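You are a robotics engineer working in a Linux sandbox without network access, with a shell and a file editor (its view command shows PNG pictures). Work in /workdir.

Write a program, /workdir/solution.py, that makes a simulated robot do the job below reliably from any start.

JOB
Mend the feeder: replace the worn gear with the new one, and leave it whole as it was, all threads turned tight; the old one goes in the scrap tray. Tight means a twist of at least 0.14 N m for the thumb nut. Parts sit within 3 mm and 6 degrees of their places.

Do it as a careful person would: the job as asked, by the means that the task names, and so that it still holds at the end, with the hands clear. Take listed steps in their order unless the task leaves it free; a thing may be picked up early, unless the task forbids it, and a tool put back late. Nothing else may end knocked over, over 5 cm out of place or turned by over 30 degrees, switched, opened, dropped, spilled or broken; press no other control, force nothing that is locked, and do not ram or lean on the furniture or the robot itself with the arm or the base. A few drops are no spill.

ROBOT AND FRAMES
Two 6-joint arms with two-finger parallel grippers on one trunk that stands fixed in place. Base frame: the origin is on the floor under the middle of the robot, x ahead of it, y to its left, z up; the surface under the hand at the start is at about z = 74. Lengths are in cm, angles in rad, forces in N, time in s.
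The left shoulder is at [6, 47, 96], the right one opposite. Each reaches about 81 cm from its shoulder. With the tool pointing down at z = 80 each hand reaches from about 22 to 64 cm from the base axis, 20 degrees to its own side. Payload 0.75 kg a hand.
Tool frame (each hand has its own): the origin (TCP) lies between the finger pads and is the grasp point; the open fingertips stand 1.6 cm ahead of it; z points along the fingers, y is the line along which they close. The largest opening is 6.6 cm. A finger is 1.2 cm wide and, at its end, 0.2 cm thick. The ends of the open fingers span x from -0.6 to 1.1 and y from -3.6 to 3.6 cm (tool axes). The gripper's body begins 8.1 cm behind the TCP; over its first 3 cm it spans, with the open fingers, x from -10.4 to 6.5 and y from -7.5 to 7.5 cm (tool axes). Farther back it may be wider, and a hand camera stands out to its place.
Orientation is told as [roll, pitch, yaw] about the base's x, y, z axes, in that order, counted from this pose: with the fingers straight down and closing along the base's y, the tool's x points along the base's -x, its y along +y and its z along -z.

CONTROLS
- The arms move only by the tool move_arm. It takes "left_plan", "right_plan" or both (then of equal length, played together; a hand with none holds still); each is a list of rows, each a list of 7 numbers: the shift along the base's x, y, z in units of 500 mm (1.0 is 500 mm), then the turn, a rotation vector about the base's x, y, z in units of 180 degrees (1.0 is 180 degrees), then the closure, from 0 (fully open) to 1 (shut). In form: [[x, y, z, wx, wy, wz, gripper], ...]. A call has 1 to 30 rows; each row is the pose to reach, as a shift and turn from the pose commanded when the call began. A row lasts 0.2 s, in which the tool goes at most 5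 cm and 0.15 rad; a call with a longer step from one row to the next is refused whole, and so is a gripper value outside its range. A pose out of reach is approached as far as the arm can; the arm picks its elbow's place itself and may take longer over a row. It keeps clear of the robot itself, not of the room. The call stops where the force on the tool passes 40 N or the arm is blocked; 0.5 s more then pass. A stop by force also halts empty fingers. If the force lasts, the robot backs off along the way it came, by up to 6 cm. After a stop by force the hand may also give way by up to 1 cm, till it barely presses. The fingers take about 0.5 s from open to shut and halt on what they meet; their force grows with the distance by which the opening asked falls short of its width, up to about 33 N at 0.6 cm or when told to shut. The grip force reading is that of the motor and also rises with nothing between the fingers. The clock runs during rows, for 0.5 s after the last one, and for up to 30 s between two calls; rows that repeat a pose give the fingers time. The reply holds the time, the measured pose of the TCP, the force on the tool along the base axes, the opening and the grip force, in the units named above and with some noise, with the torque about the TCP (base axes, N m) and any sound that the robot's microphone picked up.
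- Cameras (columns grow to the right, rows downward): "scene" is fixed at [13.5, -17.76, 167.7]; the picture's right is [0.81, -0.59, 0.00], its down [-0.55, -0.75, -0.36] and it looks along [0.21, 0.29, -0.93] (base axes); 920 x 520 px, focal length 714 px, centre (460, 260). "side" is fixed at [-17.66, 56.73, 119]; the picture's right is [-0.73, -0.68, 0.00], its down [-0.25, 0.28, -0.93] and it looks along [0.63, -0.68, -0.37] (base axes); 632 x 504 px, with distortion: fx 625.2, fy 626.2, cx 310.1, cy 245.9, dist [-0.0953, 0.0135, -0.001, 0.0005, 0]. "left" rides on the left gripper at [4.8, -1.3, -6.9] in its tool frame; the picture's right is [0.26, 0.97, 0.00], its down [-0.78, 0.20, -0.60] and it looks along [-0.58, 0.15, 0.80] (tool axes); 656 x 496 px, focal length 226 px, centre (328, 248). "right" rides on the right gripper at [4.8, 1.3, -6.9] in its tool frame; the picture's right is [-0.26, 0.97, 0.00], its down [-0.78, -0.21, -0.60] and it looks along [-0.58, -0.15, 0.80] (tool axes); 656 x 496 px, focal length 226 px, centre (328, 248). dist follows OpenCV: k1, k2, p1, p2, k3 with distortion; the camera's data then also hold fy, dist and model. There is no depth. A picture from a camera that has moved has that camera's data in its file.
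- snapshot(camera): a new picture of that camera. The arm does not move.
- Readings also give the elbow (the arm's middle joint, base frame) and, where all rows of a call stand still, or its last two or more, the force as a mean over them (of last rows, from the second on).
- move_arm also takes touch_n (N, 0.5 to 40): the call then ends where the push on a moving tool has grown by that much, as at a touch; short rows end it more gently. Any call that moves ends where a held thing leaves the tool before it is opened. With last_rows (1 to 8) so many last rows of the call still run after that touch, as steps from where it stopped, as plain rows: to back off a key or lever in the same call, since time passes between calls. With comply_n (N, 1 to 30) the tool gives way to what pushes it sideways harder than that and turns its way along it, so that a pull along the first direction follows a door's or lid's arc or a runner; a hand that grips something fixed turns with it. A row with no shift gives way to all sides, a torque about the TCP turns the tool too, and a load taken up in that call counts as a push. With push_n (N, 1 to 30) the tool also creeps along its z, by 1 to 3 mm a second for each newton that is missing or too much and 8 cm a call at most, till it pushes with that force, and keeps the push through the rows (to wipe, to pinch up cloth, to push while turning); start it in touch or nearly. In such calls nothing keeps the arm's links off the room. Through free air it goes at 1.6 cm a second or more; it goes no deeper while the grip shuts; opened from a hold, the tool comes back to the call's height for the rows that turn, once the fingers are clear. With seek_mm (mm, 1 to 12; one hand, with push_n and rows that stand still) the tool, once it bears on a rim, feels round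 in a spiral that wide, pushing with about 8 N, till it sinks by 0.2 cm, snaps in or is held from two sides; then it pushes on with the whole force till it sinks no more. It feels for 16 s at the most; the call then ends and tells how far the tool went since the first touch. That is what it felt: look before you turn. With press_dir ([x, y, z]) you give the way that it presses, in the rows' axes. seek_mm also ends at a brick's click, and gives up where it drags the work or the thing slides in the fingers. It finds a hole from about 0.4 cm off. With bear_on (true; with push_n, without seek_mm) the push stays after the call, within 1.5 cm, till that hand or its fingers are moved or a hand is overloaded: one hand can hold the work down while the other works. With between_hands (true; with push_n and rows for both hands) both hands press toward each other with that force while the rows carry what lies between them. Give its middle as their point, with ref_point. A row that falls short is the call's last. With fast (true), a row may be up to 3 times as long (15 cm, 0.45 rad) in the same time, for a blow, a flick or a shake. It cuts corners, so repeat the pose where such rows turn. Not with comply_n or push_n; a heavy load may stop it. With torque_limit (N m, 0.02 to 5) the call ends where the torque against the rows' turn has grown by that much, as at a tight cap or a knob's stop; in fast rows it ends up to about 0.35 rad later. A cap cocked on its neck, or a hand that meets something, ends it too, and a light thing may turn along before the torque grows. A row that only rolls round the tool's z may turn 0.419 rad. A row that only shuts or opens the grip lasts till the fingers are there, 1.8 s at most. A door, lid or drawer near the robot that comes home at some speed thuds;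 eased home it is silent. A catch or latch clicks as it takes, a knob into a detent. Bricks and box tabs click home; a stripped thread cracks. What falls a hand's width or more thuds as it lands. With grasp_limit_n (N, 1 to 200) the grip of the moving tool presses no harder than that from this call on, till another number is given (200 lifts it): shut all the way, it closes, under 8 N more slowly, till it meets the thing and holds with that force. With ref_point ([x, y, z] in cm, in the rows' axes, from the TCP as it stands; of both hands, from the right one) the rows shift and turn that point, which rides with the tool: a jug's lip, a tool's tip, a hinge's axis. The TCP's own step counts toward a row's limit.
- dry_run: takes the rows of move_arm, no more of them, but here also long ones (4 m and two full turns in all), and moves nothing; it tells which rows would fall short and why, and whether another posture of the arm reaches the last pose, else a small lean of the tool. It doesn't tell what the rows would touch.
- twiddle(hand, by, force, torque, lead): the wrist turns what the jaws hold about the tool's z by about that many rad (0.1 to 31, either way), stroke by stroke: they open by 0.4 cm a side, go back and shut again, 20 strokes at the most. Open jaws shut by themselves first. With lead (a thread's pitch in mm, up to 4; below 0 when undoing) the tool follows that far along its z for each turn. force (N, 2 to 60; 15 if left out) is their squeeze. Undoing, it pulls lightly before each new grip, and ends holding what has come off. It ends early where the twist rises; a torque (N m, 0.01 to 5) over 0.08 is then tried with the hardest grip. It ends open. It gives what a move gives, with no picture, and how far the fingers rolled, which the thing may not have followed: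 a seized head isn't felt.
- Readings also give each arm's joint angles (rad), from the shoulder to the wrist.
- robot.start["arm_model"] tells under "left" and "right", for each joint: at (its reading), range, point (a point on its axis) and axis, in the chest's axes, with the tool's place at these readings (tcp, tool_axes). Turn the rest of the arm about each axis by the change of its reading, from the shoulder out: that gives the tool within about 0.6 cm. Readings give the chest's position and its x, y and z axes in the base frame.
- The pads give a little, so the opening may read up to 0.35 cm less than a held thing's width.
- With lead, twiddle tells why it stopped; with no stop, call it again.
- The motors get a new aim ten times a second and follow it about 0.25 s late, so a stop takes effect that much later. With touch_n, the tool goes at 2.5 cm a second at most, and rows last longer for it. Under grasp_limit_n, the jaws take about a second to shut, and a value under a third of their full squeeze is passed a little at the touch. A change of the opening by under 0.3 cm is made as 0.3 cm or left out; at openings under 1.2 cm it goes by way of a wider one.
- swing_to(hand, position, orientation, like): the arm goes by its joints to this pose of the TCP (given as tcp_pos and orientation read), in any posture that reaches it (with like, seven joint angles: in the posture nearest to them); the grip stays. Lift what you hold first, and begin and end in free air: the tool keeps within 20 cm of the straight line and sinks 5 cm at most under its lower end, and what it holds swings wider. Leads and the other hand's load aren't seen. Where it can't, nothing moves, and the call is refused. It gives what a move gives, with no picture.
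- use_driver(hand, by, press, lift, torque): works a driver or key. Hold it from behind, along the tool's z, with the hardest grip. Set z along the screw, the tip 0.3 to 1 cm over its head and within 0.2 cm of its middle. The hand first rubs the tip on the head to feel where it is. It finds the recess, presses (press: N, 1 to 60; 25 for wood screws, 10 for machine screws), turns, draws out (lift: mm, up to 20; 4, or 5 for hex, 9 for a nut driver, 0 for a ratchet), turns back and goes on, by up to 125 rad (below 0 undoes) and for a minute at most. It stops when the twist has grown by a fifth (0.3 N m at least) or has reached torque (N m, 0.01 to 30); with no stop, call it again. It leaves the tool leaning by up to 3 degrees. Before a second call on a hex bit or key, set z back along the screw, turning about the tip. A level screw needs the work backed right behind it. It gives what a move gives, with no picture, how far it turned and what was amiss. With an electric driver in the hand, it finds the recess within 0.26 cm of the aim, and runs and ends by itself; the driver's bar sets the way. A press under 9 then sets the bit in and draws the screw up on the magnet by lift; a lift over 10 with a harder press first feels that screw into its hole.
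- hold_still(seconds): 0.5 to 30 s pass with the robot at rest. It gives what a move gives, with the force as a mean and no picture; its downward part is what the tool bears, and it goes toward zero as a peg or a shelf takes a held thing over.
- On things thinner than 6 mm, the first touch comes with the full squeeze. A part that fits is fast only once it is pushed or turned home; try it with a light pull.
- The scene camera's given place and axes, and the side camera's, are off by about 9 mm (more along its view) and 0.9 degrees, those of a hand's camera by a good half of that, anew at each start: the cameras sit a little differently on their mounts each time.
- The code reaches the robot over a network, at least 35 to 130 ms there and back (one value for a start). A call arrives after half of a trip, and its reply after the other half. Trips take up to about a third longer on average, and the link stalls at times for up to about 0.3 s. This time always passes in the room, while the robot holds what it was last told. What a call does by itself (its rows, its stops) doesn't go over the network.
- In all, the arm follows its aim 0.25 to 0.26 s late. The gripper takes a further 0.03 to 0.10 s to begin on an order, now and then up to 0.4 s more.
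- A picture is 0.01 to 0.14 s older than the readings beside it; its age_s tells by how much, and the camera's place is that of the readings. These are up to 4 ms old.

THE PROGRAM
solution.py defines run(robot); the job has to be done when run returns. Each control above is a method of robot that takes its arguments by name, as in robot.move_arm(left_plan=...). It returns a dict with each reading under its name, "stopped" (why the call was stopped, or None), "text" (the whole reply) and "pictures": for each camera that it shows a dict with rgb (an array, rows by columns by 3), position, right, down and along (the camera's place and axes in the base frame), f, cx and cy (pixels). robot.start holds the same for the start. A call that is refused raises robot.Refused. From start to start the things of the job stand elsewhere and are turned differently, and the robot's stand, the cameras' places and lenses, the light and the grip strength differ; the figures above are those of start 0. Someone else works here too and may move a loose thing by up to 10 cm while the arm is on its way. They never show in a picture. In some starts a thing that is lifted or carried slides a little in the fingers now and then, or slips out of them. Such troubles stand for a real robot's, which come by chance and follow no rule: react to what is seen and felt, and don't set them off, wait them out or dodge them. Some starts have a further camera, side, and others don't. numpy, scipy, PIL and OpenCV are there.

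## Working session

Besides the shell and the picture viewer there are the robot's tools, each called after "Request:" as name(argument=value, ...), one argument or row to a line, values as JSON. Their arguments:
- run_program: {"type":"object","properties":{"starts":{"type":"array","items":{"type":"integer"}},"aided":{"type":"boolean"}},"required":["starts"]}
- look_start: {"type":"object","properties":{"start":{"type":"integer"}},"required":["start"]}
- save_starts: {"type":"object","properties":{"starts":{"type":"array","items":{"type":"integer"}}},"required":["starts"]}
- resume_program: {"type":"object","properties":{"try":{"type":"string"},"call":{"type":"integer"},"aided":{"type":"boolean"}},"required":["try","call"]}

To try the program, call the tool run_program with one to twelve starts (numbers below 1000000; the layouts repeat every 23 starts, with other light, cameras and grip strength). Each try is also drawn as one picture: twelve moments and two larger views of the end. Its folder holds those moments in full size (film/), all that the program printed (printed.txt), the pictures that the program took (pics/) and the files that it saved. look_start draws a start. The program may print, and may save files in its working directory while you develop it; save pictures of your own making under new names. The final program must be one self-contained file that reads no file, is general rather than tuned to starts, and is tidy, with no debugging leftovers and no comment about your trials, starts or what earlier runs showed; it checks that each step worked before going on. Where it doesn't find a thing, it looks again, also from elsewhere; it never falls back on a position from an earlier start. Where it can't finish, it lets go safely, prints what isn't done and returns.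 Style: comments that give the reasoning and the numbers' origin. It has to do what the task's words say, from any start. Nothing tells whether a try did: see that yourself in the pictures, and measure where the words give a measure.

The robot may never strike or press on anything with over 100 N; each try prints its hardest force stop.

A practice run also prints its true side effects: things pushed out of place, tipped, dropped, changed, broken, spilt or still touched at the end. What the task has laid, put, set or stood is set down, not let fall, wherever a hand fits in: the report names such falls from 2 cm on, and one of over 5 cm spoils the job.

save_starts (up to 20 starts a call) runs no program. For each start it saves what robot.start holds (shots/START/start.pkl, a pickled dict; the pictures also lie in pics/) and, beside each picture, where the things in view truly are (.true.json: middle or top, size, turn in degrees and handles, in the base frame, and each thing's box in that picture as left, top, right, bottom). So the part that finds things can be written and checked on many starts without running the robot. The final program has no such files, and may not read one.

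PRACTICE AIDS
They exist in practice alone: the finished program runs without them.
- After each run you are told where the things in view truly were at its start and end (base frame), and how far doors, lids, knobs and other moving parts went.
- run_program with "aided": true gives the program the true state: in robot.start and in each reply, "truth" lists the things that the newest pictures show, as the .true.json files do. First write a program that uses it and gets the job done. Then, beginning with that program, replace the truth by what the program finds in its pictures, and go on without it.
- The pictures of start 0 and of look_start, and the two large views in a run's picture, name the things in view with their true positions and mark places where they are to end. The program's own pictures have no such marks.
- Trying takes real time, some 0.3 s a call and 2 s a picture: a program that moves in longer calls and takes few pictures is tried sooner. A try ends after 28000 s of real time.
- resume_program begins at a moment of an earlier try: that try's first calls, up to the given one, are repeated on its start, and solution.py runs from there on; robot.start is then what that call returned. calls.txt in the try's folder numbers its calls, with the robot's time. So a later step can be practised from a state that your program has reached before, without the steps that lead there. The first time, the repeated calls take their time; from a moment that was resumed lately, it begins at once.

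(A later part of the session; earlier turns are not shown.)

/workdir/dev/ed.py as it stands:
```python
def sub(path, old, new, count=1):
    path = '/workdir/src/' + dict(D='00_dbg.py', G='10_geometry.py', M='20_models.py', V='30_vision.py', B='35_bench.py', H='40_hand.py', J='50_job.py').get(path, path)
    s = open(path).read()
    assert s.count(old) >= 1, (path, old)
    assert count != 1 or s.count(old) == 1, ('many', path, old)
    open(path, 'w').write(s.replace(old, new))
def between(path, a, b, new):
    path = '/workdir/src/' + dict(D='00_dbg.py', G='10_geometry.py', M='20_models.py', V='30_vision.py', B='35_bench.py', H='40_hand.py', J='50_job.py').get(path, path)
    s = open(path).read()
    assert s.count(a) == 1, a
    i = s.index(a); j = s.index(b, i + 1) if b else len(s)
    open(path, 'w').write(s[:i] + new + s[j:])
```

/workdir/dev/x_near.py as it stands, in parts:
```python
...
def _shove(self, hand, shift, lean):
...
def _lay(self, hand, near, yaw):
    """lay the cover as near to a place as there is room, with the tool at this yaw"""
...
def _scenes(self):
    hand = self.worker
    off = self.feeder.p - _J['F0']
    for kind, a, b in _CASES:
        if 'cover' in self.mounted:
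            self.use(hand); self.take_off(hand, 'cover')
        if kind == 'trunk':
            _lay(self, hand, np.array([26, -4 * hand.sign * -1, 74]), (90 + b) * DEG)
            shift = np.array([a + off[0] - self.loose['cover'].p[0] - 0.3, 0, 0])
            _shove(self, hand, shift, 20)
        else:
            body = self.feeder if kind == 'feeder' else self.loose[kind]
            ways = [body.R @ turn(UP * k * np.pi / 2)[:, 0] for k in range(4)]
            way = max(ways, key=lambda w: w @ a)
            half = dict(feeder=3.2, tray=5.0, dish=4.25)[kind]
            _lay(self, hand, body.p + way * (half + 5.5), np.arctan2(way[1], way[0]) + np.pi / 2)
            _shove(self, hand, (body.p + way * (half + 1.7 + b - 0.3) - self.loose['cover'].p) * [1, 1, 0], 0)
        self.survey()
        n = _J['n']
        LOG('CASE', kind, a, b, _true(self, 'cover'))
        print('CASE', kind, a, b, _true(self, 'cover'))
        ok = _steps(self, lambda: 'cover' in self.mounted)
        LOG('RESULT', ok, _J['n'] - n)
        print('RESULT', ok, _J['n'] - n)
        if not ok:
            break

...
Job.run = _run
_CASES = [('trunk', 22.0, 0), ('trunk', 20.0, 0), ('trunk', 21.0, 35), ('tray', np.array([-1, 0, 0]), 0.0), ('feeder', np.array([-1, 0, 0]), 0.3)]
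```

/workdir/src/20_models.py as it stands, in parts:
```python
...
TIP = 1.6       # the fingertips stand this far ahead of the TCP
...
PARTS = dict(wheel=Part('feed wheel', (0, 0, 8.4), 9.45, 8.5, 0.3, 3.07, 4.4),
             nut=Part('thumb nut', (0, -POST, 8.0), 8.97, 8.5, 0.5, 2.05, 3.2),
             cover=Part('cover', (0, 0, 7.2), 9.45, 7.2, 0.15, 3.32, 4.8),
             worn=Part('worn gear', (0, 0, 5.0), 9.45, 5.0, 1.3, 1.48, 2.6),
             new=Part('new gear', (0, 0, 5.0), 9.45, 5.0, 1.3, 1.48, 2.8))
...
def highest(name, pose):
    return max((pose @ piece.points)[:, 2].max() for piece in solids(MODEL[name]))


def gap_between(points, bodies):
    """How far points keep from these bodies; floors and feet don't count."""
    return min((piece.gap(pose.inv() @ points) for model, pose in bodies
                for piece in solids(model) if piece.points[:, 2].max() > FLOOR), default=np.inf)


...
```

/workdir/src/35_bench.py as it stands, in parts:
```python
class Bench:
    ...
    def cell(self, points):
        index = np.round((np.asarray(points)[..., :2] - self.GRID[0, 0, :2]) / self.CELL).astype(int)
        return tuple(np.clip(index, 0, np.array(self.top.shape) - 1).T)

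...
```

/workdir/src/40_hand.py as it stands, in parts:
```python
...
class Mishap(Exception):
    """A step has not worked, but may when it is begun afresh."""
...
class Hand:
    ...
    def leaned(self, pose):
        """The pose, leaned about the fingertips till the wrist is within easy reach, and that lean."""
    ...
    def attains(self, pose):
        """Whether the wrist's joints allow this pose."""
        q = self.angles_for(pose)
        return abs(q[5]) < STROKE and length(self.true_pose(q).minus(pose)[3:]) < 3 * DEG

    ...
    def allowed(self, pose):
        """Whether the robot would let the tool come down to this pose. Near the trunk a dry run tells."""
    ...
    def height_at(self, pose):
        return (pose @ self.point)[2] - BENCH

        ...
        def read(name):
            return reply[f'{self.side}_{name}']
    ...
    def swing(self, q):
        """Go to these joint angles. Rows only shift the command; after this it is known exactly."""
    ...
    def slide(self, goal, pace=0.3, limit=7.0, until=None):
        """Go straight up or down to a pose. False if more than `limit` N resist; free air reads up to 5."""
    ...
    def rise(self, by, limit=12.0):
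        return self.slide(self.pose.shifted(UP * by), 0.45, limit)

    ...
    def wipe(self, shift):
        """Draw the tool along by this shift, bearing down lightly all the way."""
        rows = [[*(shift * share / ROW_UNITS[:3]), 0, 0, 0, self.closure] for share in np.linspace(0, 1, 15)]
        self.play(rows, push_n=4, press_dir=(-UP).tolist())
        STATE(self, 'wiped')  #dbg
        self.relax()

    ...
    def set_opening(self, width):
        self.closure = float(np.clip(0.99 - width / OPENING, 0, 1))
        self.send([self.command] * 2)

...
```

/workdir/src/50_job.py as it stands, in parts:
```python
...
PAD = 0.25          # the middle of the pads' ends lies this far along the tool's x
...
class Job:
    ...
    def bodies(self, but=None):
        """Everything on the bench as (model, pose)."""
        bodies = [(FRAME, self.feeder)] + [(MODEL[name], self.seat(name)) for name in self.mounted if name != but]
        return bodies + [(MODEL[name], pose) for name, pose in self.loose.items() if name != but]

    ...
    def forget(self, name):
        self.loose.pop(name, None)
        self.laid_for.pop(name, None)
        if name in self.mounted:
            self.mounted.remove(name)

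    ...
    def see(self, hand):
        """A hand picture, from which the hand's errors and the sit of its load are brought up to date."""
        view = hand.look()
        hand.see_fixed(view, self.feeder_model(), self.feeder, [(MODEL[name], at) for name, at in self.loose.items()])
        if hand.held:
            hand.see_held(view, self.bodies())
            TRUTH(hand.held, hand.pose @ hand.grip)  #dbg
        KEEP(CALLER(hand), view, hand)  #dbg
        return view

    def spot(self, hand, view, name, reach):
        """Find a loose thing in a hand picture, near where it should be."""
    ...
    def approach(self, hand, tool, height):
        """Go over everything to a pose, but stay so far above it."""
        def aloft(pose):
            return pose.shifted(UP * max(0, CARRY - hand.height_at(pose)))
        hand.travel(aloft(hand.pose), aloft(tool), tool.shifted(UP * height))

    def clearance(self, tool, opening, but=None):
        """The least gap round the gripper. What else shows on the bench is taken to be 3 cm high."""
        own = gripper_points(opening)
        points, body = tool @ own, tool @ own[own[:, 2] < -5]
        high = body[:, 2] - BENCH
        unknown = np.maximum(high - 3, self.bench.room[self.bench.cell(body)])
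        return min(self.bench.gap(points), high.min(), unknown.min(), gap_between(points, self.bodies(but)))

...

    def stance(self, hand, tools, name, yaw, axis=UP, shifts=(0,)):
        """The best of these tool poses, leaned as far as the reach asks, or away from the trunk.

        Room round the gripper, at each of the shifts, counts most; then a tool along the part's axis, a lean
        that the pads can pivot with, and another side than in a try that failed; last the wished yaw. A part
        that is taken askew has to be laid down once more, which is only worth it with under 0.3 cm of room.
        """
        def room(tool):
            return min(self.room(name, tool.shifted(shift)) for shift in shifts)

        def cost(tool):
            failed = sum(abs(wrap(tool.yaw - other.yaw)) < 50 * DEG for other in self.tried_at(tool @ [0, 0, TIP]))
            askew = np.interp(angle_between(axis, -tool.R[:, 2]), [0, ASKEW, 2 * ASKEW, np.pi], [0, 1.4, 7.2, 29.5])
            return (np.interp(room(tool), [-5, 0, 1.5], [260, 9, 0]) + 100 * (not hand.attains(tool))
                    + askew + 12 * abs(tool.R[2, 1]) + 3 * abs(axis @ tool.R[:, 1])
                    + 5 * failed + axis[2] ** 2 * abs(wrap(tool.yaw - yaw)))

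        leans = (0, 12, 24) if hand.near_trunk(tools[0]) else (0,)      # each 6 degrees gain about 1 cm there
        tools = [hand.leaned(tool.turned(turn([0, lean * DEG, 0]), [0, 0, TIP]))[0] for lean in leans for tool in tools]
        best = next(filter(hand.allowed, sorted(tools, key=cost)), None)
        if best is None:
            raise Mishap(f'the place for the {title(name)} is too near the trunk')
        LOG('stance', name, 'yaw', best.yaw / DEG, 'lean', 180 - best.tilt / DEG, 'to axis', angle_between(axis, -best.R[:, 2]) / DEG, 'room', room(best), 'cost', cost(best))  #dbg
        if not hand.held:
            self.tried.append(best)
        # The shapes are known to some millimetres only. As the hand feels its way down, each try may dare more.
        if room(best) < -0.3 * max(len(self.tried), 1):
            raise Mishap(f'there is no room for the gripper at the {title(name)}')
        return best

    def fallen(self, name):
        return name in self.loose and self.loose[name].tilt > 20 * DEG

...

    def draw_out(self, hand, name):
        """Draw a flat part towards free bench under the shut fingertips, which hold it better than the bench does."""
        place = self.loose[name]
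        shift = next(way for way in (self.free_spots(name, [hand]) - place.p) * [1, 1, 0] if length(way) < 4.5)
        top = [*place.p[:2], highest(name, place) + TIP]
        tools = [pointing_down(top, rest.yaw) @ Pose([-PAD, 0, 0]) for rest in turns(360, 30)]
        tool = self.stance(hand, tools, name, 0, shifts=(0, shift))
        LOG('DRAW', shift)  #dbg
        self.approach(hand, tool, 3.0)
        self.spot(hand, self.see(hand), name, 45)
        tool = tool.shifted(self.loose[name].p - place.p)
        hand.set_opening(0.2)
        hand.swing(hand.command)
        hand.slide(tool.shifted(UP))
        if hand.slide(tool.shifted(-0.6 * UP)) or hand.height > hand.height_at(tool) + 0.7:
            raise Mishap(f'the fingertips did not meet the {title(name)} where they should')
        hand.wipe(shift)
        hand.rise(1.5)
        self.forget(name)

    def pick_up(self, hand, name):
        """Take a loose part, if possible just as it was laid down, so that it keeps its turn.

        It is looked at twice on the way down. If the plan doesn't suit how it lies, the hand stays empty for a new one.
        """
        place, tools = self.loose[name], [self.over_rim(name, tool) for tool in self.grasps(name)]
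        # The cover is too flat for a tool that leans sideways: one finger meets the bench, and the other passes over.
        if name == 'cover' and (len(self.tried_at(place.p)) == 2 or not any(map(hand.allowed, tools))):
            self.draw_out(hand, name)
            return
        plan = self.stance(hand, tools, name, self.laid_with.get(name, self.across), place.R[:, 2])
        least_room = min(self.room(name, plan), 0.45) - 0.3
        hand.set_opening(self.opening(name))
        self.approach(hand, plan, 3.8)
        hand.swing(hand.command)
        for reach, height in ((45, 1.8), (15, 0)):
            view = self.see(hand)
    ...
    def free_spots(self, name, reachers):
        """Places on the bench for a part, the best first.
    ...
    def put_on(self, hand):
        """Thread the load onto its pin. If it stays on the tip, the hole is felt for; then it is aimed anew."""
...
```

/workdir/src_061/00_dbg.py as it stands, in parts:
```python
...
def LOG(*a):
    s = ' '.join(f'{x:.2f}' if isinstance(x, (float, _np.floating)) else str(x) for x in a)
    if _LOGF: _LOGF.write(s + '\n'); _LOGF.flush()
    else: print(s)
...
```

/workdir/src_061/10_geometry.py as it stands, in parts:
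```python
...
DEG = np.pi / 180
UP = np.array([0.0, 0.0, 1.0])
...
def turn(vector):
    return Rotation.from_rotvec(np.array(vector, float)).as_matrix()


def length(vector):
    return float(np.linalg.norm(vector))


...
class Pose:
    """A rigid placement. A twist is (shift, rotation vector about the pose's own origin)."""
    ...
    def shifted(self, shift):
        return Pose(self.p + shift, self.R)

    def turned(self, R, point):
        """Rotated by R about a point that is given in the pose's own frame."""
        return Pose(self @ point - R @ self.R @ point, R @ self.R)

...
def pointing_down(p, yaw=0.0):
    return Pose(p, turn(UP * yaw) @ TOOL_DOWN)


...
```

```bash
cd /workdir/dev; cat > e65.py <<'E'
from ed import *
import re
old = open('/workdir/src_061/50_job.py').read()
a, b = '    def stance(self', '    def fallen(self'
between('J', a, b, old[old.index(a):old.index(b)])
between('J', '''    def draw_out(self, hand, name):''', '''    def pick_up(self''', '''    def way_out(self, hand):
        """A shift of 4 cm that keeps the cover on the bench and takes it clear of other things, towards a free spot."""
        place, others = self.loose['cover'], self.bodies(but='cover')
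        face = place @ list(product(np.linspace(-1.7, 1.7, 4), np.linspace(-4.2, 4.2, 9), [0.5]))

        def gap(way):
            swept = np.concatenate([face + share * way for share in np.linspace(0.25, 1, 13)])
            return min(gap_between(swept, others), self.bench.inland[self.bench.cell(place.p + way)] - 3, 0.7)

        ways = (self.free_spots('cover', [hand]) - place.p) * [1, 1, 0]
        return max((way for way in ways if 3.5 < length(way) < 4.5), key=gap)

    def draw_out(self, hand):
        """Draw the cover along the bench under the shut fingertips, which hold it better than the bench does."""
        place, way = self.loose['cover'], self.way_out(hand)
        top = [*place.p[:2], highest('cover', place) + TIP]
        tools = [pointing_down(top, yaw * DEG) @ Pose([-PAD, 0, 0]) for yaw in sorted(range(-120, 121, 30), key=abs)]
        self.tried.append(tools[0])
        for lean, tool in product((0, 12, 24), tools):
            tool = hand.leaned(tool.turned(turn([0, lean * DEG, 0]), [0, 0, TIP]))[0]
            # In pressing, the command lies below the tool, and the robot's guard goes by the command.
            if all(self.clearance(end, 0.2, but='cover') > 0.4 and hand.attains(end) and hand.allowed(end.shifted(-UP))
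                   for end in (tool, tool.shifted(way))):
                break
        else:
            raise Mishap('there is no room to draw the cover out')
        LOG('DRAW', way, 'yaw', tool.yaw / DEG, 'lean', lean)  #dbg
        hand.set_opening(PARTS['cover'].opening)
        self.approach(hand, tool, 3.0)
        self.spot(hand, self.see(hand), 'cover', 45)
        tool = tool.shifted(self.loose['cover'].p - place.p)
        hand.set_opening(0.2)
        hand.swing(hand.command)
        hand.slide(tool.shifted(UP))
        if hand.slide(tool.shifted(-0.6 * UP)) or hand.height > hand.height_at(tool) + 0.7:
            raise Mishap('the fingertips did not meet the cover where they should')
        hand.wipe(way)
        hand.rise(1.5)
        self.forget('cover')    # it may have turned or stayed behind

''')
sub('J', 'self.draw_out(hand, name)', 'self.draw_out(hand)')
E
python3 e65.py; cd ..; python3 - <<'E'
s=open('dev/x_near.py').read()
s=s.replace("""            _lay(self, hand, np.array([26, -4 * hand.sign * -1, 74]), (90 + b) * DEG)
""","""            _lay(self, hand, np.array([26, 4 * hand.sign, 74]), (90 + b) * DEG)
            if hand.held:
                self.put_on(hand); continue
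            y = self.loose['cover'].p[1]
            a = max(a, 2.0 - off[0] + min(x for x in np.arange(12, 30, 0.25) if self.bench.top[self.bench.cell(np.array([x, y, 74]))]))
""")
s=s.replace("""            _shove(self, hand, (body.p""","""            if hand.held:
                self.put_on(hand); continue
            if length((body.p + way * (half + 1.7) - self.loose['cover'].p)[:2]) < 7:
              _shove(self, hand, (body.p""")
s=s.replace("_CASES = [","_CASES = [('tray', np.array([-1, 0, 0]), 0.2), ('feeder', np.array([-1, 0, 0]), 0.4), ('trunk', 20.5, 0), ('dish', np.array([1, 0, 0]), 0.2), ('trunk', 21.0, 35)]\n_OLD = [")
s=s.replace("most=16","most=24")
open('dev/x_near.py','w').write(s)
E
dev/build.sh dev/x_near.py; awk 'length>120' src/[1-5]*.py | grep -v '#dbg'; diff <(cat src_061/[1-5]*.py) <(cat src/[1-5]*.py)
```

```text
174a175
> TRUNK = 26.0    # a low, upright tool is free beyond this x; the robot's guard of its trunk begins at 21 to 25
633,634c634,639
<         """How far points keep from what borders the top. That is taken to rise at 50 degrees, as the leaflet does."""
<         out = self.outside[self.cell(points)] - self.inland[self.cell(points)]
---
>         """How far points keep from what borders the top. That is taken to rise at 50 degrees, as the leaflet does.
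> 
>         The near border doesn't count: there is only the trunk, which the robot guards by itself.
>         """
>         cells = self.cell(np.maximum(points, [TRUNK, -np.inf, -np.inf]))
>         out = self.outside[cells] - self.inland[cells]
657d661
< TRUNK = 26.0        # a low, upright tool is free beyond this x; the robot's guard of its trunk begins at 21 to 25
1069a1074,1080
>     def wipe(self, shift):
>         """Draw the tool along by this shift, bearing down lightly all the way."""
>         rows = [[*(shift * share / ROW_UNITS[:3]), 0, 0, 0, self.closure] for share in np.linspace(0, 1, 15)]
>         self.play(rows, push_n=4, press_dir=(-UP).tolist())
>         STATE(self, 'wiped')  #dbg
>         self.relax()
> 
1505a1517,1556
>     def way_out(self, hand):
>         """A shift of 4 cm that keeps the cover on the bench and takes it clear of other things, towards a free spot."""
>         place, others = self.loose['cover'], self.bodies(but='cover')
>         face = place @ list(product(np.linspace(-1.7, 1.7, 4), np.linspace(-4.2, 4.2, 9), [0.5]))
> 
>         def gap(way):
>             swept = np.concatenate([face + share * way for share in np.linspace(0.25, 1, 13)])
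>             return min(gap_between(swept, others), self.bench.inland[self.bench.cell(place.p + way)] - 3, 0.7)
> 
>         ways = (self.free_spots('cover', [hand]) - place.p) * [1, 1, 0]
>         return max((way for way in ways if 3.5 < length(way) < 4.5), key=gap)
> 
>     def draw_out(self, hand):
>         """Draw the cover along the bench under the shut fingertips, which hold it better than the bench does."""
>         place, way = self.loose['cover'], self.way_out(hand)
>         top = [*place.p[:2], highest('cover', place) + TIP]
>         tools = [pointing_down(top, yaw * DEG) @ Pose([-PAD, 0, 0]) for yaw in sorted(range(-120, 121, 30), key=abs)]
>         self.tried.append(tools[0])
>         for lean, tool in product((0, 12, 24), tools):
>             tool = hand.leaned(tool.turned(turn([0, lean * DEG, 0]), [0, 0, TIP]))[0]
>             # In pressing, the command lies below the tool, and the robot's guard goes by the command.
>             if all(self.clearance(end, 0.2, but='cover') > 0.4 and hand.attains(end) and hand.allowed(end.shifted(-UP))
>                    for end in (tool, tool.shifted(way))):
>                 break
>         else:
>             raise Mishap('there is no room to draw the cover out')
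>         LOG('DRAW', way, 'yaw', tool.yaw / DEG, 'lean', lean)  #dbg
>         hand.set_opening(PARTS['cover'].opening)
>         self.approach(hand, tool, 3.0)
>         self.spot(hand, self.see(hand), 'cover', 45)
>         tool = tool.shifted(self.loose['cover'].p - place.p)
>         hand.set_opening(0.2)
>         hand.swing(hand.command)
>         hand.slide(tool.shifted(UP))
>         if hand.slide(tool.shifted(-0.6 * UP)) or hand.height > hand.height_at(tool) + 0.7:
>             raise Mishap('the fingertips did not meet the cover where they should')
>         hand.wipe(way)
>         hand.rise(1.5)
>         self.forget('cover')    # it may have turned or stayed behind
> 
1511a1563,1566
>         # The cover is too flat for a tool that leans sideways: one finger meets the bench, and the other passes over.
>         if name == 'cover' and (len(self.tried_at(place.p)) == 2 or not any(map(hand.allowed, tools))):
>             self.draw_out(hand)
>             return
```

Request:
run_program(
  starts=[2074,2078,2076,2080],
  aided=true,
)

```text
start 2074: the program ran to its end; ended at 989 s after 843 calls; force stops 0; side effects: none; picture: runs/069_start2074/film.png
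truly, at the start (base frame, cm): new gear middle [27.4, 14.5, 75.4], turned -111.0 degrees; feeder cover middle [41.0, 0.0, 81.6], turned -90.0 degrees; thumb nut middle [41.0, -3.3, 82.7], turned -90.0 degrees; feed wheel middle [41.0, 0.0, 83.2], turned -90.0 degrees; worn gear middle [41.0, 0.0, 80.0], turned -90.0 degrees; scrap tray top [40.6, -13.6, 74.4], turned -106.0 degrees; spares dish middle [27.4, 14.5, 74.6], turned -111.0 degrees; scrap tray middle [40.6, -13.6, 75.1], turned -106.0 degrees; blue fuse middle [37.5, 30.2, 75.8], turned -90.0 degrees; terminal block middle [43.0, 30.2, 75.8], turned -90.0 degrees; feeder leaflet middle [61.7, -0.4, 87.3], turned -90.0 degrees; red fuse middle [37.5, 35.8, 75.8], turned -90.0 degrees; module stand middle [43.0, 33.0, 74.7], turned -90.0 degrees; memory card middle [48.5, 33.0, 76.2], turned -90.0 degrees; terminal block middle [43.0, 35.8, 75.8], turned -90.0 degrees
truly, at the end (base frame, cm): new gear middle [27.4, 14.5, 75.4], turned -111.0 degrees; feeder cover middle [41.0, 0.0, 81.6], turned 90.0 degrees; thumb nut middle [28.7, 2.7, 74.7], turned 83.0 degrees; feed wheel middle [29.7, -3.2, 74.8], turned -91.0 degrees; worn gear middle [41.0, 0.0, 80.0], turned -90.0 degrees; scrap tray top [41.5, -13.6, 74.4], turned -108.0 degrees; scrap tray middle [41.5, -13.6, 75.1], turned -108.0 degrees; feeder leaflet middle [61.7, -0.4, 87.3], turned -90.0 degrees; spares dish middle [27.4, 14.5, 74.6], turned -111.0 degrees; fan bridge middle [27.0, 54.0, 74.7], turned -87.0 degrees; red fuse middle [37.5, 35.8, 75.8], turned -90.0 degrees; blue fuse middle [37.5, 30.2, 75.8], turned -90.0 degrees; terminal block middle [43.0, 35.8, 75.8], turned -90.0 degrees; printer controller middle [43.5, 54.0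, 76.5], turned -90.0 degrees; terminal block middle [43.0, 30.2, 75.8], turned -90.0 degrees; module stand middle [43.0, 33.0, 74.7], turned -90.0 degrees
CASE tray [-1  0  0] 0.2 ([33.5, -11.9, 74.4], 73.0, 0)
Trying again: there is no room for the gripper at the cover.
Trying again: the fingers came down on something at the cover.
Trying again: the fingers came down on something at the cover.
RESULT True 123
CASE feeder [-1  0  0] 0.4 ([31.8, -10.4, 74.4], 90.0, 0)
RESULT True 50
CASE trunk 21.266312708774777 0 ([21.8, -9.4, 74.4], -90.0, 0)
RESULT True 127
CASE trunk 21.266312708774777 35 ([22.0, -8.4, 74.4], -55.0, 0)
RESULT True 102

start 2078: the program ran to its end; ended at 978 s after 869 calls; force stops 0; side effects: none; picture: runs/069_start2078/film.png
truly, at the start (base frame, cm): new gear middle [30.3, 11.9, 75.4], turned -108.0 degrees; feeder cover middle [41.0, 0.0, 81.6], turned -90.0 degrees; thumb nut middle [41.0, -3.3, 82.7], turned -90.0 degrees; feed wheel middle [41.0, 0.0, 83.2], turned -90.0 degrees; worn gear middle [41.0, 0.0, 80.0], turned -90.0 degrees; scrap tray top [35.7, -16.1, 74.4], turned -76.0 degrees; scrap tray middle [35.7, -16.1, 75.1], turned -76.0 degrees; spares dish middle [30.3, 11.9, 74.6], turned -108.0 degrees; blue fuse middle [37.5, 30.2, 75.8], turned -90.0 degrees; terminal block middle [43.0, 30.2, 75.8], turned -90.0 degrees; red fuse middle [37.5, 35.8, 75.8], turned -90.0 degrees; module stand middle [43.0, 33.0, 74.7], turned -90.0 degrees; terminal block middle [43.0, 35.8, 75.8], turned -90.0 degrees; memory card middle [48.5, 33.0, 76.2], turned -90.0 degrees; feeder leaflet middle [66.6, 1.1, 87.3], turned -89.0 degrees
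truly, at the end (base frame, cm): new gear middle [30.3, 11.9, 75.4], turned -108.0 degrees; feeder cover middle [41.0, 0.0, 81.6], turned 90.0 degrees; thumb nut middle [29.3, 3.5, 74.7], turned 81.0 degrees; feed wheel middle [29.2, -2.6, 74.8], turned -91.0 degrees; worn gear middle [41.0, 0.0, 80.0], turned -90.0 degrees; scrap tray top [35.7, -16.1, 74.4], turned -76.0 degrees; spares dish middle [30.3, 11.9, 74.6], turned -108.0 degrees; scrap tray middle [35.7, -16.1, 75.1], turned -76.0 degrees; feeder leaflet middle [66.6, 1.1, 87.3], turned -89.0 degrees; fan bridge middle [27.0, 54.0, 74.7], turned -87.0 degrees; red fuse middle [37.5, 35.8, 75.8], turned -90.0 degrees; blue fuse middle [37.5, 30.2, 75.8], turned -90.0 degrees; terminal block middle [43.0, 35.8, 75.8], turned -90.0 degrees; printer controller middle [43.5, 54.0, 76.5], turned -90.0 degrees; terminal block middle [43.0, 30.2, 75.8], turned -90.0 degrees; module stand middle [43.0, 33.0, 74.7], turned -90.0 degrees
CASE tray [-1  0  0] 0.2 ([26.1, -11.9, 74.4], -76.0, 0)
Trying again: the cover is not where it was.
RESULT True 141
CASE feeder [-1  0  0] 0.4 ([26.2, -9.9, 74.4], -90.0, 0)
RESULT True 57
CASE trunk 20.727402830645715 0 ([21.6, -9.5, 74.4], 90.0, 0)
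RESULT True 134
CASE trunk 21.0 35 ([21.9, -7.3, 74.4], 124.0, 0)
RESULT True 96

start 2076: the program ran to its end; ended at 567 s after 341 calls; force stops 0; side effects: none; picture: runs/069_start2076/film.png
truly, at the start (base frame, cm): new gear middle [31.1, 19.7, 75.4], turned -78.0 degrees; feeder cover middle [46.0, 10.0, 81.6], turned -90.0 degrees; thumb nut middle [46.0, 6.7, 82.7], turned -90.0 degrees; feed wheel middle [46.0, 10.0, 83.2], turned -90.0 degrees; worn gear middle [46.0, 10.0, 80.0], turned -90.0 degrees; scrap tray top [44.4, -4.7, 74.4], turned -63.0 degrees; spares dish middle [31.1, 19.7, 74.6], turned -78.0 degrees; scrap tray middle [44.4, -4.7, 75.1], turned -63.0 degrees; blue fuse middle [42.5, 40.2, 75.8], turned -90.0 degrees; terminal block middle [48.0, 40.2, 75.8], turned -90.0 degrees; red fuse middle [42.5, 45.8, 75.8], turned -90.0 degrees; module stand middle [48.0, 43.0, 74.7], turned -90.0 degrees; terminal block middle [48.0, 45.8, 75.8], turned -90.0 degrees; memory card middle [53.5, 43.0, 76.2], turned -90.0 degrees
truly, at the end (base frame, cm): new gear middle [31.1, 19.7, 75.4], turned -78.0 degrees; feeder cover middle [24.4, -1.5, 74.4], turned -84.0 degrees; thumb nut middle [45.2, 22.7, 74.7], turned 175.0 degrees; feed wheel middle [35.3, 6.6, 74.8], turned -89.0 degrees; worn gear middle [46.0, 10.0, 80.0], turned -90.0 degrees; scrap tray top [44.4, -4.7, 74.4], turned -63.0 degrees; scrap tray middle [44.4, -4.7, 75.1], turned -63.0 degrees; spares dish middle [31.1, 19.7, 74.6], turned -78.0 degrees
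CASE tray [-1  0  0] 0.2 ([34.1, -5.6, 74.4], -61.0, 0)
Trying again: the cover is not where it was.
Trying again: the cover is not where it was.
Trying again: the cover is not to be seen.
Trying again: the cover is not where it was.
Trying again: the cover is not where it was.
Trying again: the cover is not to be seen.
Trying again: the cover is not where it was.
Trying again: the cover is not where it was.
Trying again: the cover is not to be seen.
RESULT False 132

start 2080: the program ran to its end; ended at 368 s after 304 calls; force stops 0; side effects: none; picture: runs/069_start2080/film.png
truly, at the start (base frame, cm): new gear middle [32.7, 9.4, 75.4], turned -90.0 degrees; feeder cover middle [41.0, 0.0, 81.6], turned -90.0 degrees; thumb nut middle [41.0, -3.3, 82.7], turned -90.0 degrees; feed wheel middle [41.0, 0.0, 83.2], turned -90.0 degrees; worn gear middle [41.0, 0.0, 80.0], turned -90.0 degrees; scrap tray top [33.9, -18.2, 74.4], turned -60.0 degrees; scrap tray middle [33.9, -18.2, 75.1], turned -60.0 degrees; spares dish middle [32.7, 9.4, 74.6], turned -90.0 degrees; blue fuse middle [37.5, 30.2, 75.8], turned -90.0 degrees; terminal block middle [43.0, 30.2, 75.8], turned -90.0 degrees; red fuse middle [37.5, 35.8, 75.8], turned -90.0 degrees; feeder leaflet middle [63.1, -2.3, 87.3], turned -99.0 degrees; module stand middle [43.0, 33.0, 74.7], turned -90.0 degrees; memory card middle [48.5, 33.0, 76.2], turned -90.0 degrees
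truly, at the end (base frame, cm): new gear middle [32.8, 9.7, 75.4], turned -90.0 degrees; feeder cover middle [29.6, 4.0, 75.3], turned -90.0 degrees; thumb nut middle [29.6, -8.2, 74.7], turned 85.0 degrees; feed wheel middle [29.3, -3.2, 74.8], turned -91.0 degrees; worn gear middle [41.0, 0.0, 80.0], turned -90.0 degrees; scrap tray top [33.9, -18.2, 74.4], turned -60.0 degrees; fan bridge middle [27.0, 54.0, 74.7], turned -87.0 degrees; red fuse middle [37.5, 35.8, 75.8], turned -90.0 degrees; blue fuse middle [37.5, 30.2, 75.8], turned -90.0 degrees; terminal block middle [43.0, 35.8, 75.8], turned -90.0 degrees; printer controller middle [43.5, 54.0, 76.5], turned -90.0 degrees; terminal block middle [43.0, 30.2, 75.8], turned -90.0 degrees; module stand middle [43.0, 33.0, 74.7], turned -90.0 degrees; memory card middle [48.5, 33.0, 76.2], turned -90.0 degrees; stepper driver middle [38.5, 71.6, 75.7], turned -86.0 degrees; scrap tray middle [33.9, -18.2, 75.1], turned -60.0 degrees
CASE tray [-1  0  0] 0.2 ([44.0, -23.9, 74.4], -60.0, 0)
RESULT True 61
Not finished: the cover did not meet the ground where it should.
Not done: lay down the cover; put on the cover; put on the thumb nut; fasten the thumb nut; put on the feed wheel; fasten the feed wheel
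```

```bash
cd /workdir; cp dev/final_061.py solution.py; for s in 2076; do echo == $s; sed -n '/^CASE/,$p' runs/069_start$s/log.txt | grep '^CASE\|^RESULT\|^MOVE\|^MISHAP\|^DRAW\|^stance\|^sight cover\|^spot\|^REPLAN\|^wiped\|TRUE cover \[-\|held back\|^PIC' | cut -c1-170 | head -70; done; sed -n 255,301p src/30_vision.py
```

```text
== 2076
CASE tray [-1  0  0] 0.20 ([34.1, -5.6, 74.4], -61.0, 0)
MOVE find cover #209
PIC k017_scene
sight cover ['1.07 [-11.81 -15.32]', '1.07 [-11.74 -15.45]', '0.90 [-11.81 -15.32]', '0.90 [-11.74 -15.45]']
      TRUE cover [-11.9 -15.6   0. ] est-true [0.09 0.28 0.  ] yaw -61.00 tilt 0 est tilt 0.00
MOVE put on cover #210
stance cover yaw -60.97 lean 4.00 to axis 4.00 room 0.72 cost 5.23
PIC k018_cover_pick_up
spot cover 0.18 tilt 0.00 [ -8.49 -16.79   0.01] moved [ 3.32 -1.47  0.01]
      TRUE cover [-21.6 -11.5   0. ] est-true [13.11 -5.29  0.01] yaw -84.00 tilt 0 est tilt 0.00
MISHAP the cover is not where it was #214
MOVE get clear of cover #214
MOVE find cover #220
PIC k019_scene
sight cover ['0.55 [-21.81  -7.42]', '0.42 [-21.81  -7.42]']
      TRUE cover [-21.6 -11.5   0. ] est-true [-0.21  4.08  0.  ] yaw -84.00 tilt 0 est tilt 0.00
MOVE put on cover #223
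stance cover yaw -84.05 lean 0.00 to axis 0.00 room 0.91 cost 3.95
PIC k020_cover_pick_up
spot cover 0.98 tilt 0.00 [-22.04  -8.22   0.04] moved [-0.24 -0.8   0.04]
      TRUE cover [-21.6 -11.5   0. ] est-true [-0.44  3.28  0.04] yaw -84.00 tilt 0 est tilt 0.00
MISHAP the cover is not where it was #229
MOVE get clear of cover #229
MOVE find cover #234
PIC k021_scene
sight cover ['0.45 [-21.81  -7.38]', '0.32 [-21.81  -7.38]']
PIC k022_cover_seek
sight cover []
PIC k023_cover_seek
sight cover ['0.25 [-22.18  -7.17]']
PIC k024_cover_seek
sight cover []
MISHAP the cover is not to be seen #245
MOVE get clear of cover #245
MOVE find cover #250
PIC k025_scene
sight cover ['0.60 [-21.81  -7.41]', '0.47 [-21.81  -7.41]']
      TRUE cover [-21.6 -11.5   0. ] est-true [-0.21  4.09  0.  ] yaw -84.00 tilt 0 est tilt 0.00
MOVE put on cover #253
stance cover yaw -83.96 lean 0.00 to axis 0.00 room 0.91 cost 3.94
PIC k026_cover_pick_up
spot cover 0.99 tilt 0.00 [-22.09  -8.25   0.08] moved [-0.27 -0.84  0.08]
      TRUE cover [-21.6 -11.5   0. ] est-true [-0.49  3.25  0.08] yaw -84.00 tilt 0 est tilt 0.00
MISHAP the cover is not where it was #259
MOVE get clear of cover #259
MOVE find cover #265
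PIC k027_scene
sight cover ['0.46 [-21.81  -7.42]', '0.33 [-21.81  -7.42]']
      TRUE cover [-21.6 -11.5   0. ] est-true [-0.21  4.08  0.  ] yaw -84.00 tilt 0 est tilt 0.00
MOVE put on cover #268
stance cover yaw 96.05 lean 0.00 to axis 0.00 room 0.91 cost 6.29
PIC k028_cover_pick_up
spot cover 0.99 tilt 0.00 [-22.12  -8.2    0.13] moved [-0.31 -0.78  0.13]
      TRUE cover [-21.6 -11.5   0. ] est-true [-0.52  3.3   0.13] yaw -84.00 tilt 0 est tilt 0.00
MISHAP the cover is not where it was #274
MOVE get clear of cover #274
MOVE find cover #280
PIC k029_scene
sight cover ['0.30 [-21.81  -7.42]', '0.17 [-21.81  -7.42]']
PIC k030_cover_seek
sight cover []
PIC k031_cover_seek
sight cover ['0.10 [-22.18  -7.18]']
PIC k032_cover_seek
sight cover []
MISHAP the cover is not to be seen #291
MOVE get clear of cover #291
MOVE find cover #296
PIC k033_scene
sight cover ['0.61 [-21.81  -7.42]', '0.47 [-21.81  -7.42]']
    """How a loose thing lies, near its expected place: its pose, and the merit of that.

    Of the ways in which it can lie, the one wins that is farthest beyond chance, which a short
    outline is less easily. In a near tie it is taken to lie as expected. A leaning nut must win
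    clearly: an upright one's face looks like that of one that leans as far to the view's other side.
    """
    model, middle, tries = MODEL[name], middle_of(MODEL[name]), []
    ground = Pose([*(expected @ middle)[:2], lowest(name, expected)])
    at_wall = gap_between(ground.p[None] + 0.5 * UP, others) < radius_of(model) + 0.4
    for tilt in (0, *FALLEN.get(name, ()), *PROPPED.get(name, ()) * bool(at_wall)):
        lying = 0 < tilt < 180
        spins = range(0, 360, 20) if lying else (0,) if name in FALLEN else range(-12, 13, 6)
        rests = [ground @ resting(name, tilt * DEG, expected.yaw + spin * DEG) for spin in spins]
        found = [(*search(view, model, [rest], others, reach, strict=1), rest) for rest in rests]
        for start, _, rest in sorted(found, key=itemgetter(1))[-4:]:
            rest = rest.shifted((start @ middle - rest @ middle) * [1, 1, 0])
            fit = fit_part(view, name, [start], rest, [2, 2, 0.1] + [0.1 if lying else 0.01] * 2 + [0.2], others)
            heading = np.arctan2(*fit.pose.R[1::-1, 2]) if lying else expected.yaw if name in FALLEN else fit.pose.yaw
            rest = resting(name, tilt * DEG, heading)
            bias = 0.5 if abs(tilt * DEG - expected.tilt) < 0.3 else -1.5 if 0 < tilt < 90 else 0
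            evidence = np.sqrt(fit.size) * (fit.merit - 0.9) + bias
            tries.append((evidence, rest.shifted(fit.pose @ middle - rest @ middle), fit.merit))
            LOG('   way', name, tilt, heading / DEG, 0, fit.share, fit.size, fit.merit - fit.share, 0, 0, fit.pose @ middle, fit.pose.tilt / DEG)  #dbg
    return max(tries, key=itemgetter(0))[1:]


def scan(view, bench, model, rests, others):
    """Every place on the bench where a body may be lying in one of these poses, as (merit, pose).

    The bench is gone over in tiles small enough for the outline to stay alike. The merit is the
    outline's match, less half the match 5 px farther out, which is high only amid clutter.
    """
    wiped, middle, found = view.without(others), middle_of(model), []
    step = max(int((view.pose.p[2] - BENCH) / 8 / Bench.CELL), 1)
    for tile in Bench.GRID[::step, ::step][bench.outside[::step, ::step] < 0.7 * step * Bench.CELL]:
        if not view.inside(view.project(tile)):
            continue
        reach = int(0.6 * step * Bench.CELL * view.f / length(tile - view.pose.p)) + 2
        pose, score = search(wiped, model, [Pose(tile) @ rest for rest in rests], (), reach)
        rest = min(rests, key=lambda rest: length(pose.minus(rest)[3:]))
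        pose = rest.shifted(view.onto_level(pose @ middle, BENCH + (rest @ middle)[2]) - rest @ middle)
        if score > 0.4 and bench.top[bench.cell(pose.p)]:
            pose = Fit(view, model, pose, pose, [1, 1, 0.02, 0.005, 0.005, 0.2], others).pose
            outline = Outline(view, model, pose, others)
            merit = outline.match(wiped, 1).max() - 0.5 * max(outline.match(wiped, 0, outward=5).max(), 0)
            found.append((merit, pose))
    return found
```

```bash
cd /workdir; OV=1 python3 dev/kv.py v/r069.png 2 0.9 - runs/069_start2076/k019* runs/069_start2076/k020* runs/069_start2076/k022* runs/069_start2076/k023* 2>&1 | tail -3; sed -n 1,254p src/30_vision.py
```

```text
# ---------------------------------------------------------------- pictures

def ramp(value, zero, one):
    return np.clip((value - zero) / (one - zero), 0, 1)


def tint(rgb):
    """Blueness, greenness and log brightness: shade changes only the last."""
    r, g, b = np.moveaxis(rgb, -1, 0)
    total = r + g + b + 1
    return np.stack([(b - r) / total, (2 * g - r - b) / total, np.log(total)], -1)


class View:
    """A picture, and where its camera is believed to be (axes: right, down, along).

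    `slopes` are its colour gradients; `colours` tell from 0 to 1 how much a pixel looks like each
    stuff that has a colour of its own. Each ramp spans the gap between that stuff's colour ratios and
    those of the bench and the other stuffs. Grey and white things are known by their edges alone.
    """

    def __init__(self, picture):
        self.rgb = np.asarray(picture['rgb'], np.float32)
        self.f, self.centre = picture['f'], np.array([picture['cx'], picture['cy']]) - 0.5
        axes = np.array([picture['right'], picture['down'], picture['along']], float).T
        self.pose = Pose(picture['position'], Rotation.from_matrix(axes).as_matrix())
        self.size = np.array(self.rgb.shape[1::-1])
        self.smooth = cv2.GaussianBlur(self.rgb, (0, 0), 1.0)
        self.slopes = [cv2.Sobel(self.smooth, -1, *way, ksize=1, scale=0.5) for way in ((1, 0), (0, 1))]
        r, g, b = np.moveaxis(self.smooth, -1, 0)
        total = r + g + b + 20
        self.colours = dict(
            yellow=ramp((g - b) / total, 0.03, 0.10) * ramp(g / (r + 1), 0.55, 0.68),
            red=ramp((r - g) / total, 0.08, 0.20) * ramp(g / (r + 1), 0.66, 0.52),
            blue=ramp((b - r) / total, 0.17, 0.28),
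            brass=ramp((r - b) / total, 0.05, 0.14) * ramp(g / (r + 1), 0.45, 0.58),
            finger=ramp(self.smooth.max(-1), 85, 50))

    def project(self, points):
        q = self.pose.inv() @ points
        return self.centre + self.f * q[..., :2] / np.maximum(q[..., 2:], 0.5)

    def rays(self, pixels):
        xy = (np.asarray(pixels) - self.centre) / self.f
        return np.concatenate([xy, np.ones_like(xy[..., :1])], -1) @ self.pose.R.T

    def onto_level(self, point, z):
        """Where the line of sight through a point has this height."""
        ray = point - self.pose.p
        return self.pose.p + ray * (z - self.pose.p[2]) / min(ray[2], -1e-3)

    def inside(self, pixels, margin=5):
        return ((pixels > margin) & (pixels < self.size - 1 - margin)).all(-1)

    def covered(self, bodies):
        """The pixels that these bodies take up, and two more all round."""
        mask = np.zeros(self.rgb.shape[:2], np.uint8)
        for model, pose in bodies:
            for piece in solids(model):
                if piece.points[:, 2].max() > FLOOR or piece.stuff == 'finger':
                    corners = self.project(pose @ piece.points).round().astype(np.int32)
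                    cv2.fillConvexPoly(mask, cv2.convexHull(corners), 1)
        return cv2.dilate(mask, np.ones((5, 5))) > 0

    def without(self, bodies):
        """The same view, with the edges and colours of these bodies wiped out."""
        return self.only(~self.covered(bodies))

    def changed_since(self, earlier):
        """The same view with only what has changed. Grain makes up to 7 levels, the arms' shadows some more."""
        gain = np.median(self.smooth / (earlier.smooth + 1), axis=(0, 1))
        changed = np.linalg.norm(self.smooth - gain * earlier.smooth, axis=2) > 25
        patches = cv2.erode(changed.astype(np.uint8), np.ones((3, 3)))      # thinner ones are edges that have crept
        return self.only(cv2.dilate(patches, np.ones((7, 7))) > 0)

    def only(self, keep):
        view = copy.copy(self)
        view.slopes = [slope * keep[..., None] for slope in self.slopes]
        view.colours = {stuff: colour * keep for stuff, colour in self.colours.items()}
        return view


class Outline:
    """The points of a body's outline that a view shows, with their normals in the picture.

    The outline of a convex piece is the hull of its projected corners. A point counts where
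    the piece is the nearest thing just inside the line and other stuff lies just outside it.
    `others` are (model, pose) of whatever may hide the body or stand behind it. A `fine` outline
    has its points 3 px apart, not 5; from close by it shows the nut's lobes, and leaves out its
    flank, which is a mirror.
    """

    def __init__(self, view, model, pose, others=(), fine=True):
        own = solids(model)
        scene = [(piece, pose) for piece in own] + [(piece, at) for other, at in others for piece in solids(other)]
        stuffs = np.array([piece.stuff for piece, _ in scene] + ['air'])
        scale = view.f / length(pose.p - view.pose.p)
        facing = unit(pose.inv() @ view.pose.p)[2]
        step, close = 3.0 if fine else 5.0, fine and scale > 13 and abs(facing) > 0.5
        found = [self.of_solid(view, piece, pose, step, k) for k, piece in enumerate(own)
                 if piece.sharp and not (close and piece.stuff == 'metal')]
        found += [self.of_ring(view, piece, pose, max(10, int(2 * np.pi * piece.radius * scale / step)), close)
                  for piece in model
                  if isinstance(piece, Ring) and piece.radius * scale > 3 and piece.looks * facing > 0.2]
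        owner, points, normals = (np.concatenate(column) for column in zip(*found))
        pixels = view.project(pose @ points)
        rays = view.rays(np.concatenate([pixels + s * normals for s in (-1.6, -0.3, 0.3, 1.6)]))
        depth = np.array([piece.entry(at.inv() @ view.pose.p, rays @ at.R) for piece, at in scene])
        nearest = depth.min(0).reshape(4, -1)
        first = np.where(np.isfinite(nearest), depth.argmin(0).reshape(4, -1), -1)
        edge = ((stuffs[first[0]] == stuffs[owner]) & (first[1] == owner) & (stuffs[first[2]] == stuffs[first[3]])
                & (stuffs[first[2]] != stuffs[owner]) & (stuffs[first[2]] != 'finger'))
        own_depth = (view.pose.inv() @ (pose @ points))[:, 2]
        ring = (owner < 0) & (first[1] < len(own)) & (nearest.min(0) > own_depth - 0.25)
        keep = np.where(owner < 0, ring, edge) & view.inside(pixels)
        self.points, self.pixels, self.normals = points[keep], pixels[keep], normals[keep]
        self.stuff = np.where(owner < 0, 'ring', stuffs[owner])[keep]

    @staticmethod
    def of_solid(view, solid, pose, step, index):
        corners = view.project(pose @ solid.points)
        a = cv2.convexHull(corners.astype(np.float32), returnPoints=False)[:, 0]
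        b = np.roll(a, -1)
        sides = corners[b] - corners[a]
        lengths = np.linalg.norm(sides, axis=1) + 1e-9
        ends = np.r_[0, np.cumsum(lengths)]
        along = np.arange(step / 2, ends[-1], np.clip(step, ends[-1] / 400, ends[-1] / 16))
        k = np.searchsorted(ends, along, side='right') - 1
        share = ((along - ends[k]) / lengths[k])[:, None]
        normals = sides[k][:, ::-1] * [1, -1] / lengths[k, None]
        normals *= np.sign(((corners[a[k]] - corners.mean(0)) * normals).sum(1))[:, None]
        points = solid.points[a[k]] * (1 - share) + solid.points[b[k]] * share
        return np.full(len(k), index), points, normals

    @staticmethod
    def of_ring(view, ring, pose, count, lobed):
        points = ring.points(4 * count, lobed)
        pixels = view.project(pose @ points)
        tangents = np.roll(pixels, -1, 0) - np.roll(pixels, 1, 0)
        normals = tangents[:, ::-1] * [1, -1] / (np.linalg.norm(tangents, axis=1, keepdims=True) + 1e-9)
        normals *= np.sign(((pixels - pixels.mean(0)) * normals).sum(1))[:, None]
        return np.full(count, -1), points[::4], normals[::4]

    def edges(self, view, reach):
        """The colour step nearest to each point along its normal: offset (px), and whether there is one."""
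        s = np.arange(-reach - 1.5, reach + 1.51, 0.5)
        profile = 0
        for aside in (-1, 0, 1):
            at = self.pixels + aside * self.normals[:, ::-1] * [1, -1]
            at = (at[:, None] + s[:, None] * self.normals[:, None]).astype(np.float32)
            profile = profile + cv2.remap(view.rgb, at[..., 0], at[..., 1], cv2.INTER_CUBIC,
                                          borderMode=cv2.BORDER_REPLICATE) / 3
        step, s = np.linalg.norm(profile[:, 3:] - profile[:, :-3], axis=2), s[:-3] + 0.75
        peak = (step[:, 1:-1] >= step[:, :-2]) & (step[:, 1:-1] > step[:, 2:]) & (step[:, 1:-1] > 12)
        merit = peak * np.minimum(step[:, 1:-1], 60) * np.exp(-0.5 * (s[1:-1] / reach) ** 2)
        i, j = np.arange(len(step)), merit.argmax(1) + 1
        before, here, after = step[i, j - 1], step[i, j], step[i, j + 1]
        return s[j] + 0.25 * (before - after) / np.minimum(before - 2 * here + after, -1e-3), peak.any(1)

    def match(self, view, reach, outward=0.0, strict=0.0):
        """How well the outline fits at each shift of up to `reach` px: colour steps across it, and the stuff's
        own colour inside but not outside. Edges of 14 levels a pixel count in full; if `strict`, those that
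        cross the outline count against it, so that a busy surface scores no more than a plain one."""
        def around(image, pixel):
            return cv2.getRectSubPix(image, (2 * reach + 1,) * 2, tuple(pixel))

        def strength(slopes, way):
            slope = cv2.addWeighted(slopes[0], way[0], slopes[1], way[1], 0)
            return np.sqrt(np.einsum('ijk,ijk->ij', slope, slope)) / 14

        score = np.zeros((2 * reach + 1,) * 2)
        for pixel, normal, stuff in zip(self.pixels + outward * self.normals, self.normals, self.stuff):
            slopes = [around(slope, pixel) for slope in view.slopes]
            step = strength(slopes, normal)
            if strict:
                along = strength(slopes, normal[::-1] * [1, -1])
                step = (step - strict * along) / np.maximum(np.hypot(step, along), 1)
            step = np.minimum(step, 1)
            if stuff in view.colours:
                colour = view.colours[stuff]
                step = 0.4 * step + 0.6 * (around(colour, pixel - 2.2 * normal) - around(colour, pixel + 2.2 * normal))
            score += step
        return score / max(len(self.pixels), 8)


def search(view, model, poses, others, reach, strict=0.0):
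    """The best of these poses when each may slide across the view by `reach` px, and its score."""
    best = (-1.0, poses[0])
    for pose in poses:
        score = Outline(view, model, pose, others, fine=False).match(view, reach, strict=strict)
        v, u = np.unravel_index(score.argmax(), score.shape)
        if score[v, u] > best[0]:
            middle = pose @ middle_of(model)
            ray = view.rays(view.project(middle) + [u - reach, v - reach])
            swing = Pose(R=turn_onto(middle - view.pose.p, ray))
            best = (score[v, u], Pose(view.pose.p) @ swing @ Pose(-view.pose.p) @ pose)
    return best[1], best[0]


class Fit:
    """A body's pose, drawn onto the edges in a view by robust least squares.

    `expected` and `spread` (a twist's standard deviations, or their covariance) hold what the
    picture leaves open. `share` is the part of the outline that found an edge within a pixel,
    `weight` what the picture tells about the twist (an inverse covariance).
    """

    def __init__(self, view, model, start, expected, spread, others=(), reaches=(4, 3, 2, 1.5)):
        spread = np.asarray(spread, float)
        prior = np.linalg.inv(spread if spread.ndim == 2 else np.diag(spread ** 2))
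        self.pose, self.share, self.count, self.weight = start, 0.0, 0, np.zeros((6, 6))
        for reach in reaches:
            outline = Outline(view, model, self.pose, others)
            if len(outline.points) < 8:
                self.share = 0.0
                return
            offsets, there = outline.edges(view, reach)
            edges = outline.pixels + offsets[:, None] * outline.normals

            def misses(pose):
                return ((view.project(pose @ outline.points) - edges) * outline.normals).sum(1)

            for _ in range(4):
                miss = misses(self.pose)
                slope = np.array([misses(self.pose.plus(e)) - miss for e in 1e-4 * np.eye(6)]).T / 1e-4
                # Neighbouring points err alike, so each counts as good to one pixel only.
                weights = there / (1 + (miss / (0.4 * reach)) ** 2)
                self.weight = slope.T @ (weights[:, None] * slope)
                pull = slope.T @ (weights * miss) + prior @ self.pose.minus(expected)
                self.pose = self.pose.plus(-np.linalg.solve(self.weight + prior, pull))
            good = there & (np.abs(misses(self.pose)) < 1.0)
            self.share, self.count = good.mean(), int(good.sum())


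THERE = 1.0     # the merit of a part that is there is 1.1 or more; bare bench, dish or feeder give up to 0.95


def fit_part(view, name, starts, expected, spread, others):
    """The best fit of a part from these starts. Lobes are tried at three turns within their pitch.

    Its `merit`, 2 at best, adds to the share how clearly the edges run along the outline.
    """
    lobed = name == 'nut' or name == 'wheel' and expected.tilt > 1
    spins = [upright([0, 0, 0], angle * DEG) for angle in ((0, -10, 10) if lobed else (0,))]
    fit = max((Fit(view, MODEL[name], start @ spin, expected @ spin, spread, others)
               for start in starts for spin in spins), key=attrgetter('share'))
    outline = Outline(view, MODEL[name], fit.pose, others)
    fit.merit, fit.size = fit.share + outline.match(view, 0, strict=1).max(), len(outline.points)
    return fit


def make_out(view, name, expected, others, reach):
```

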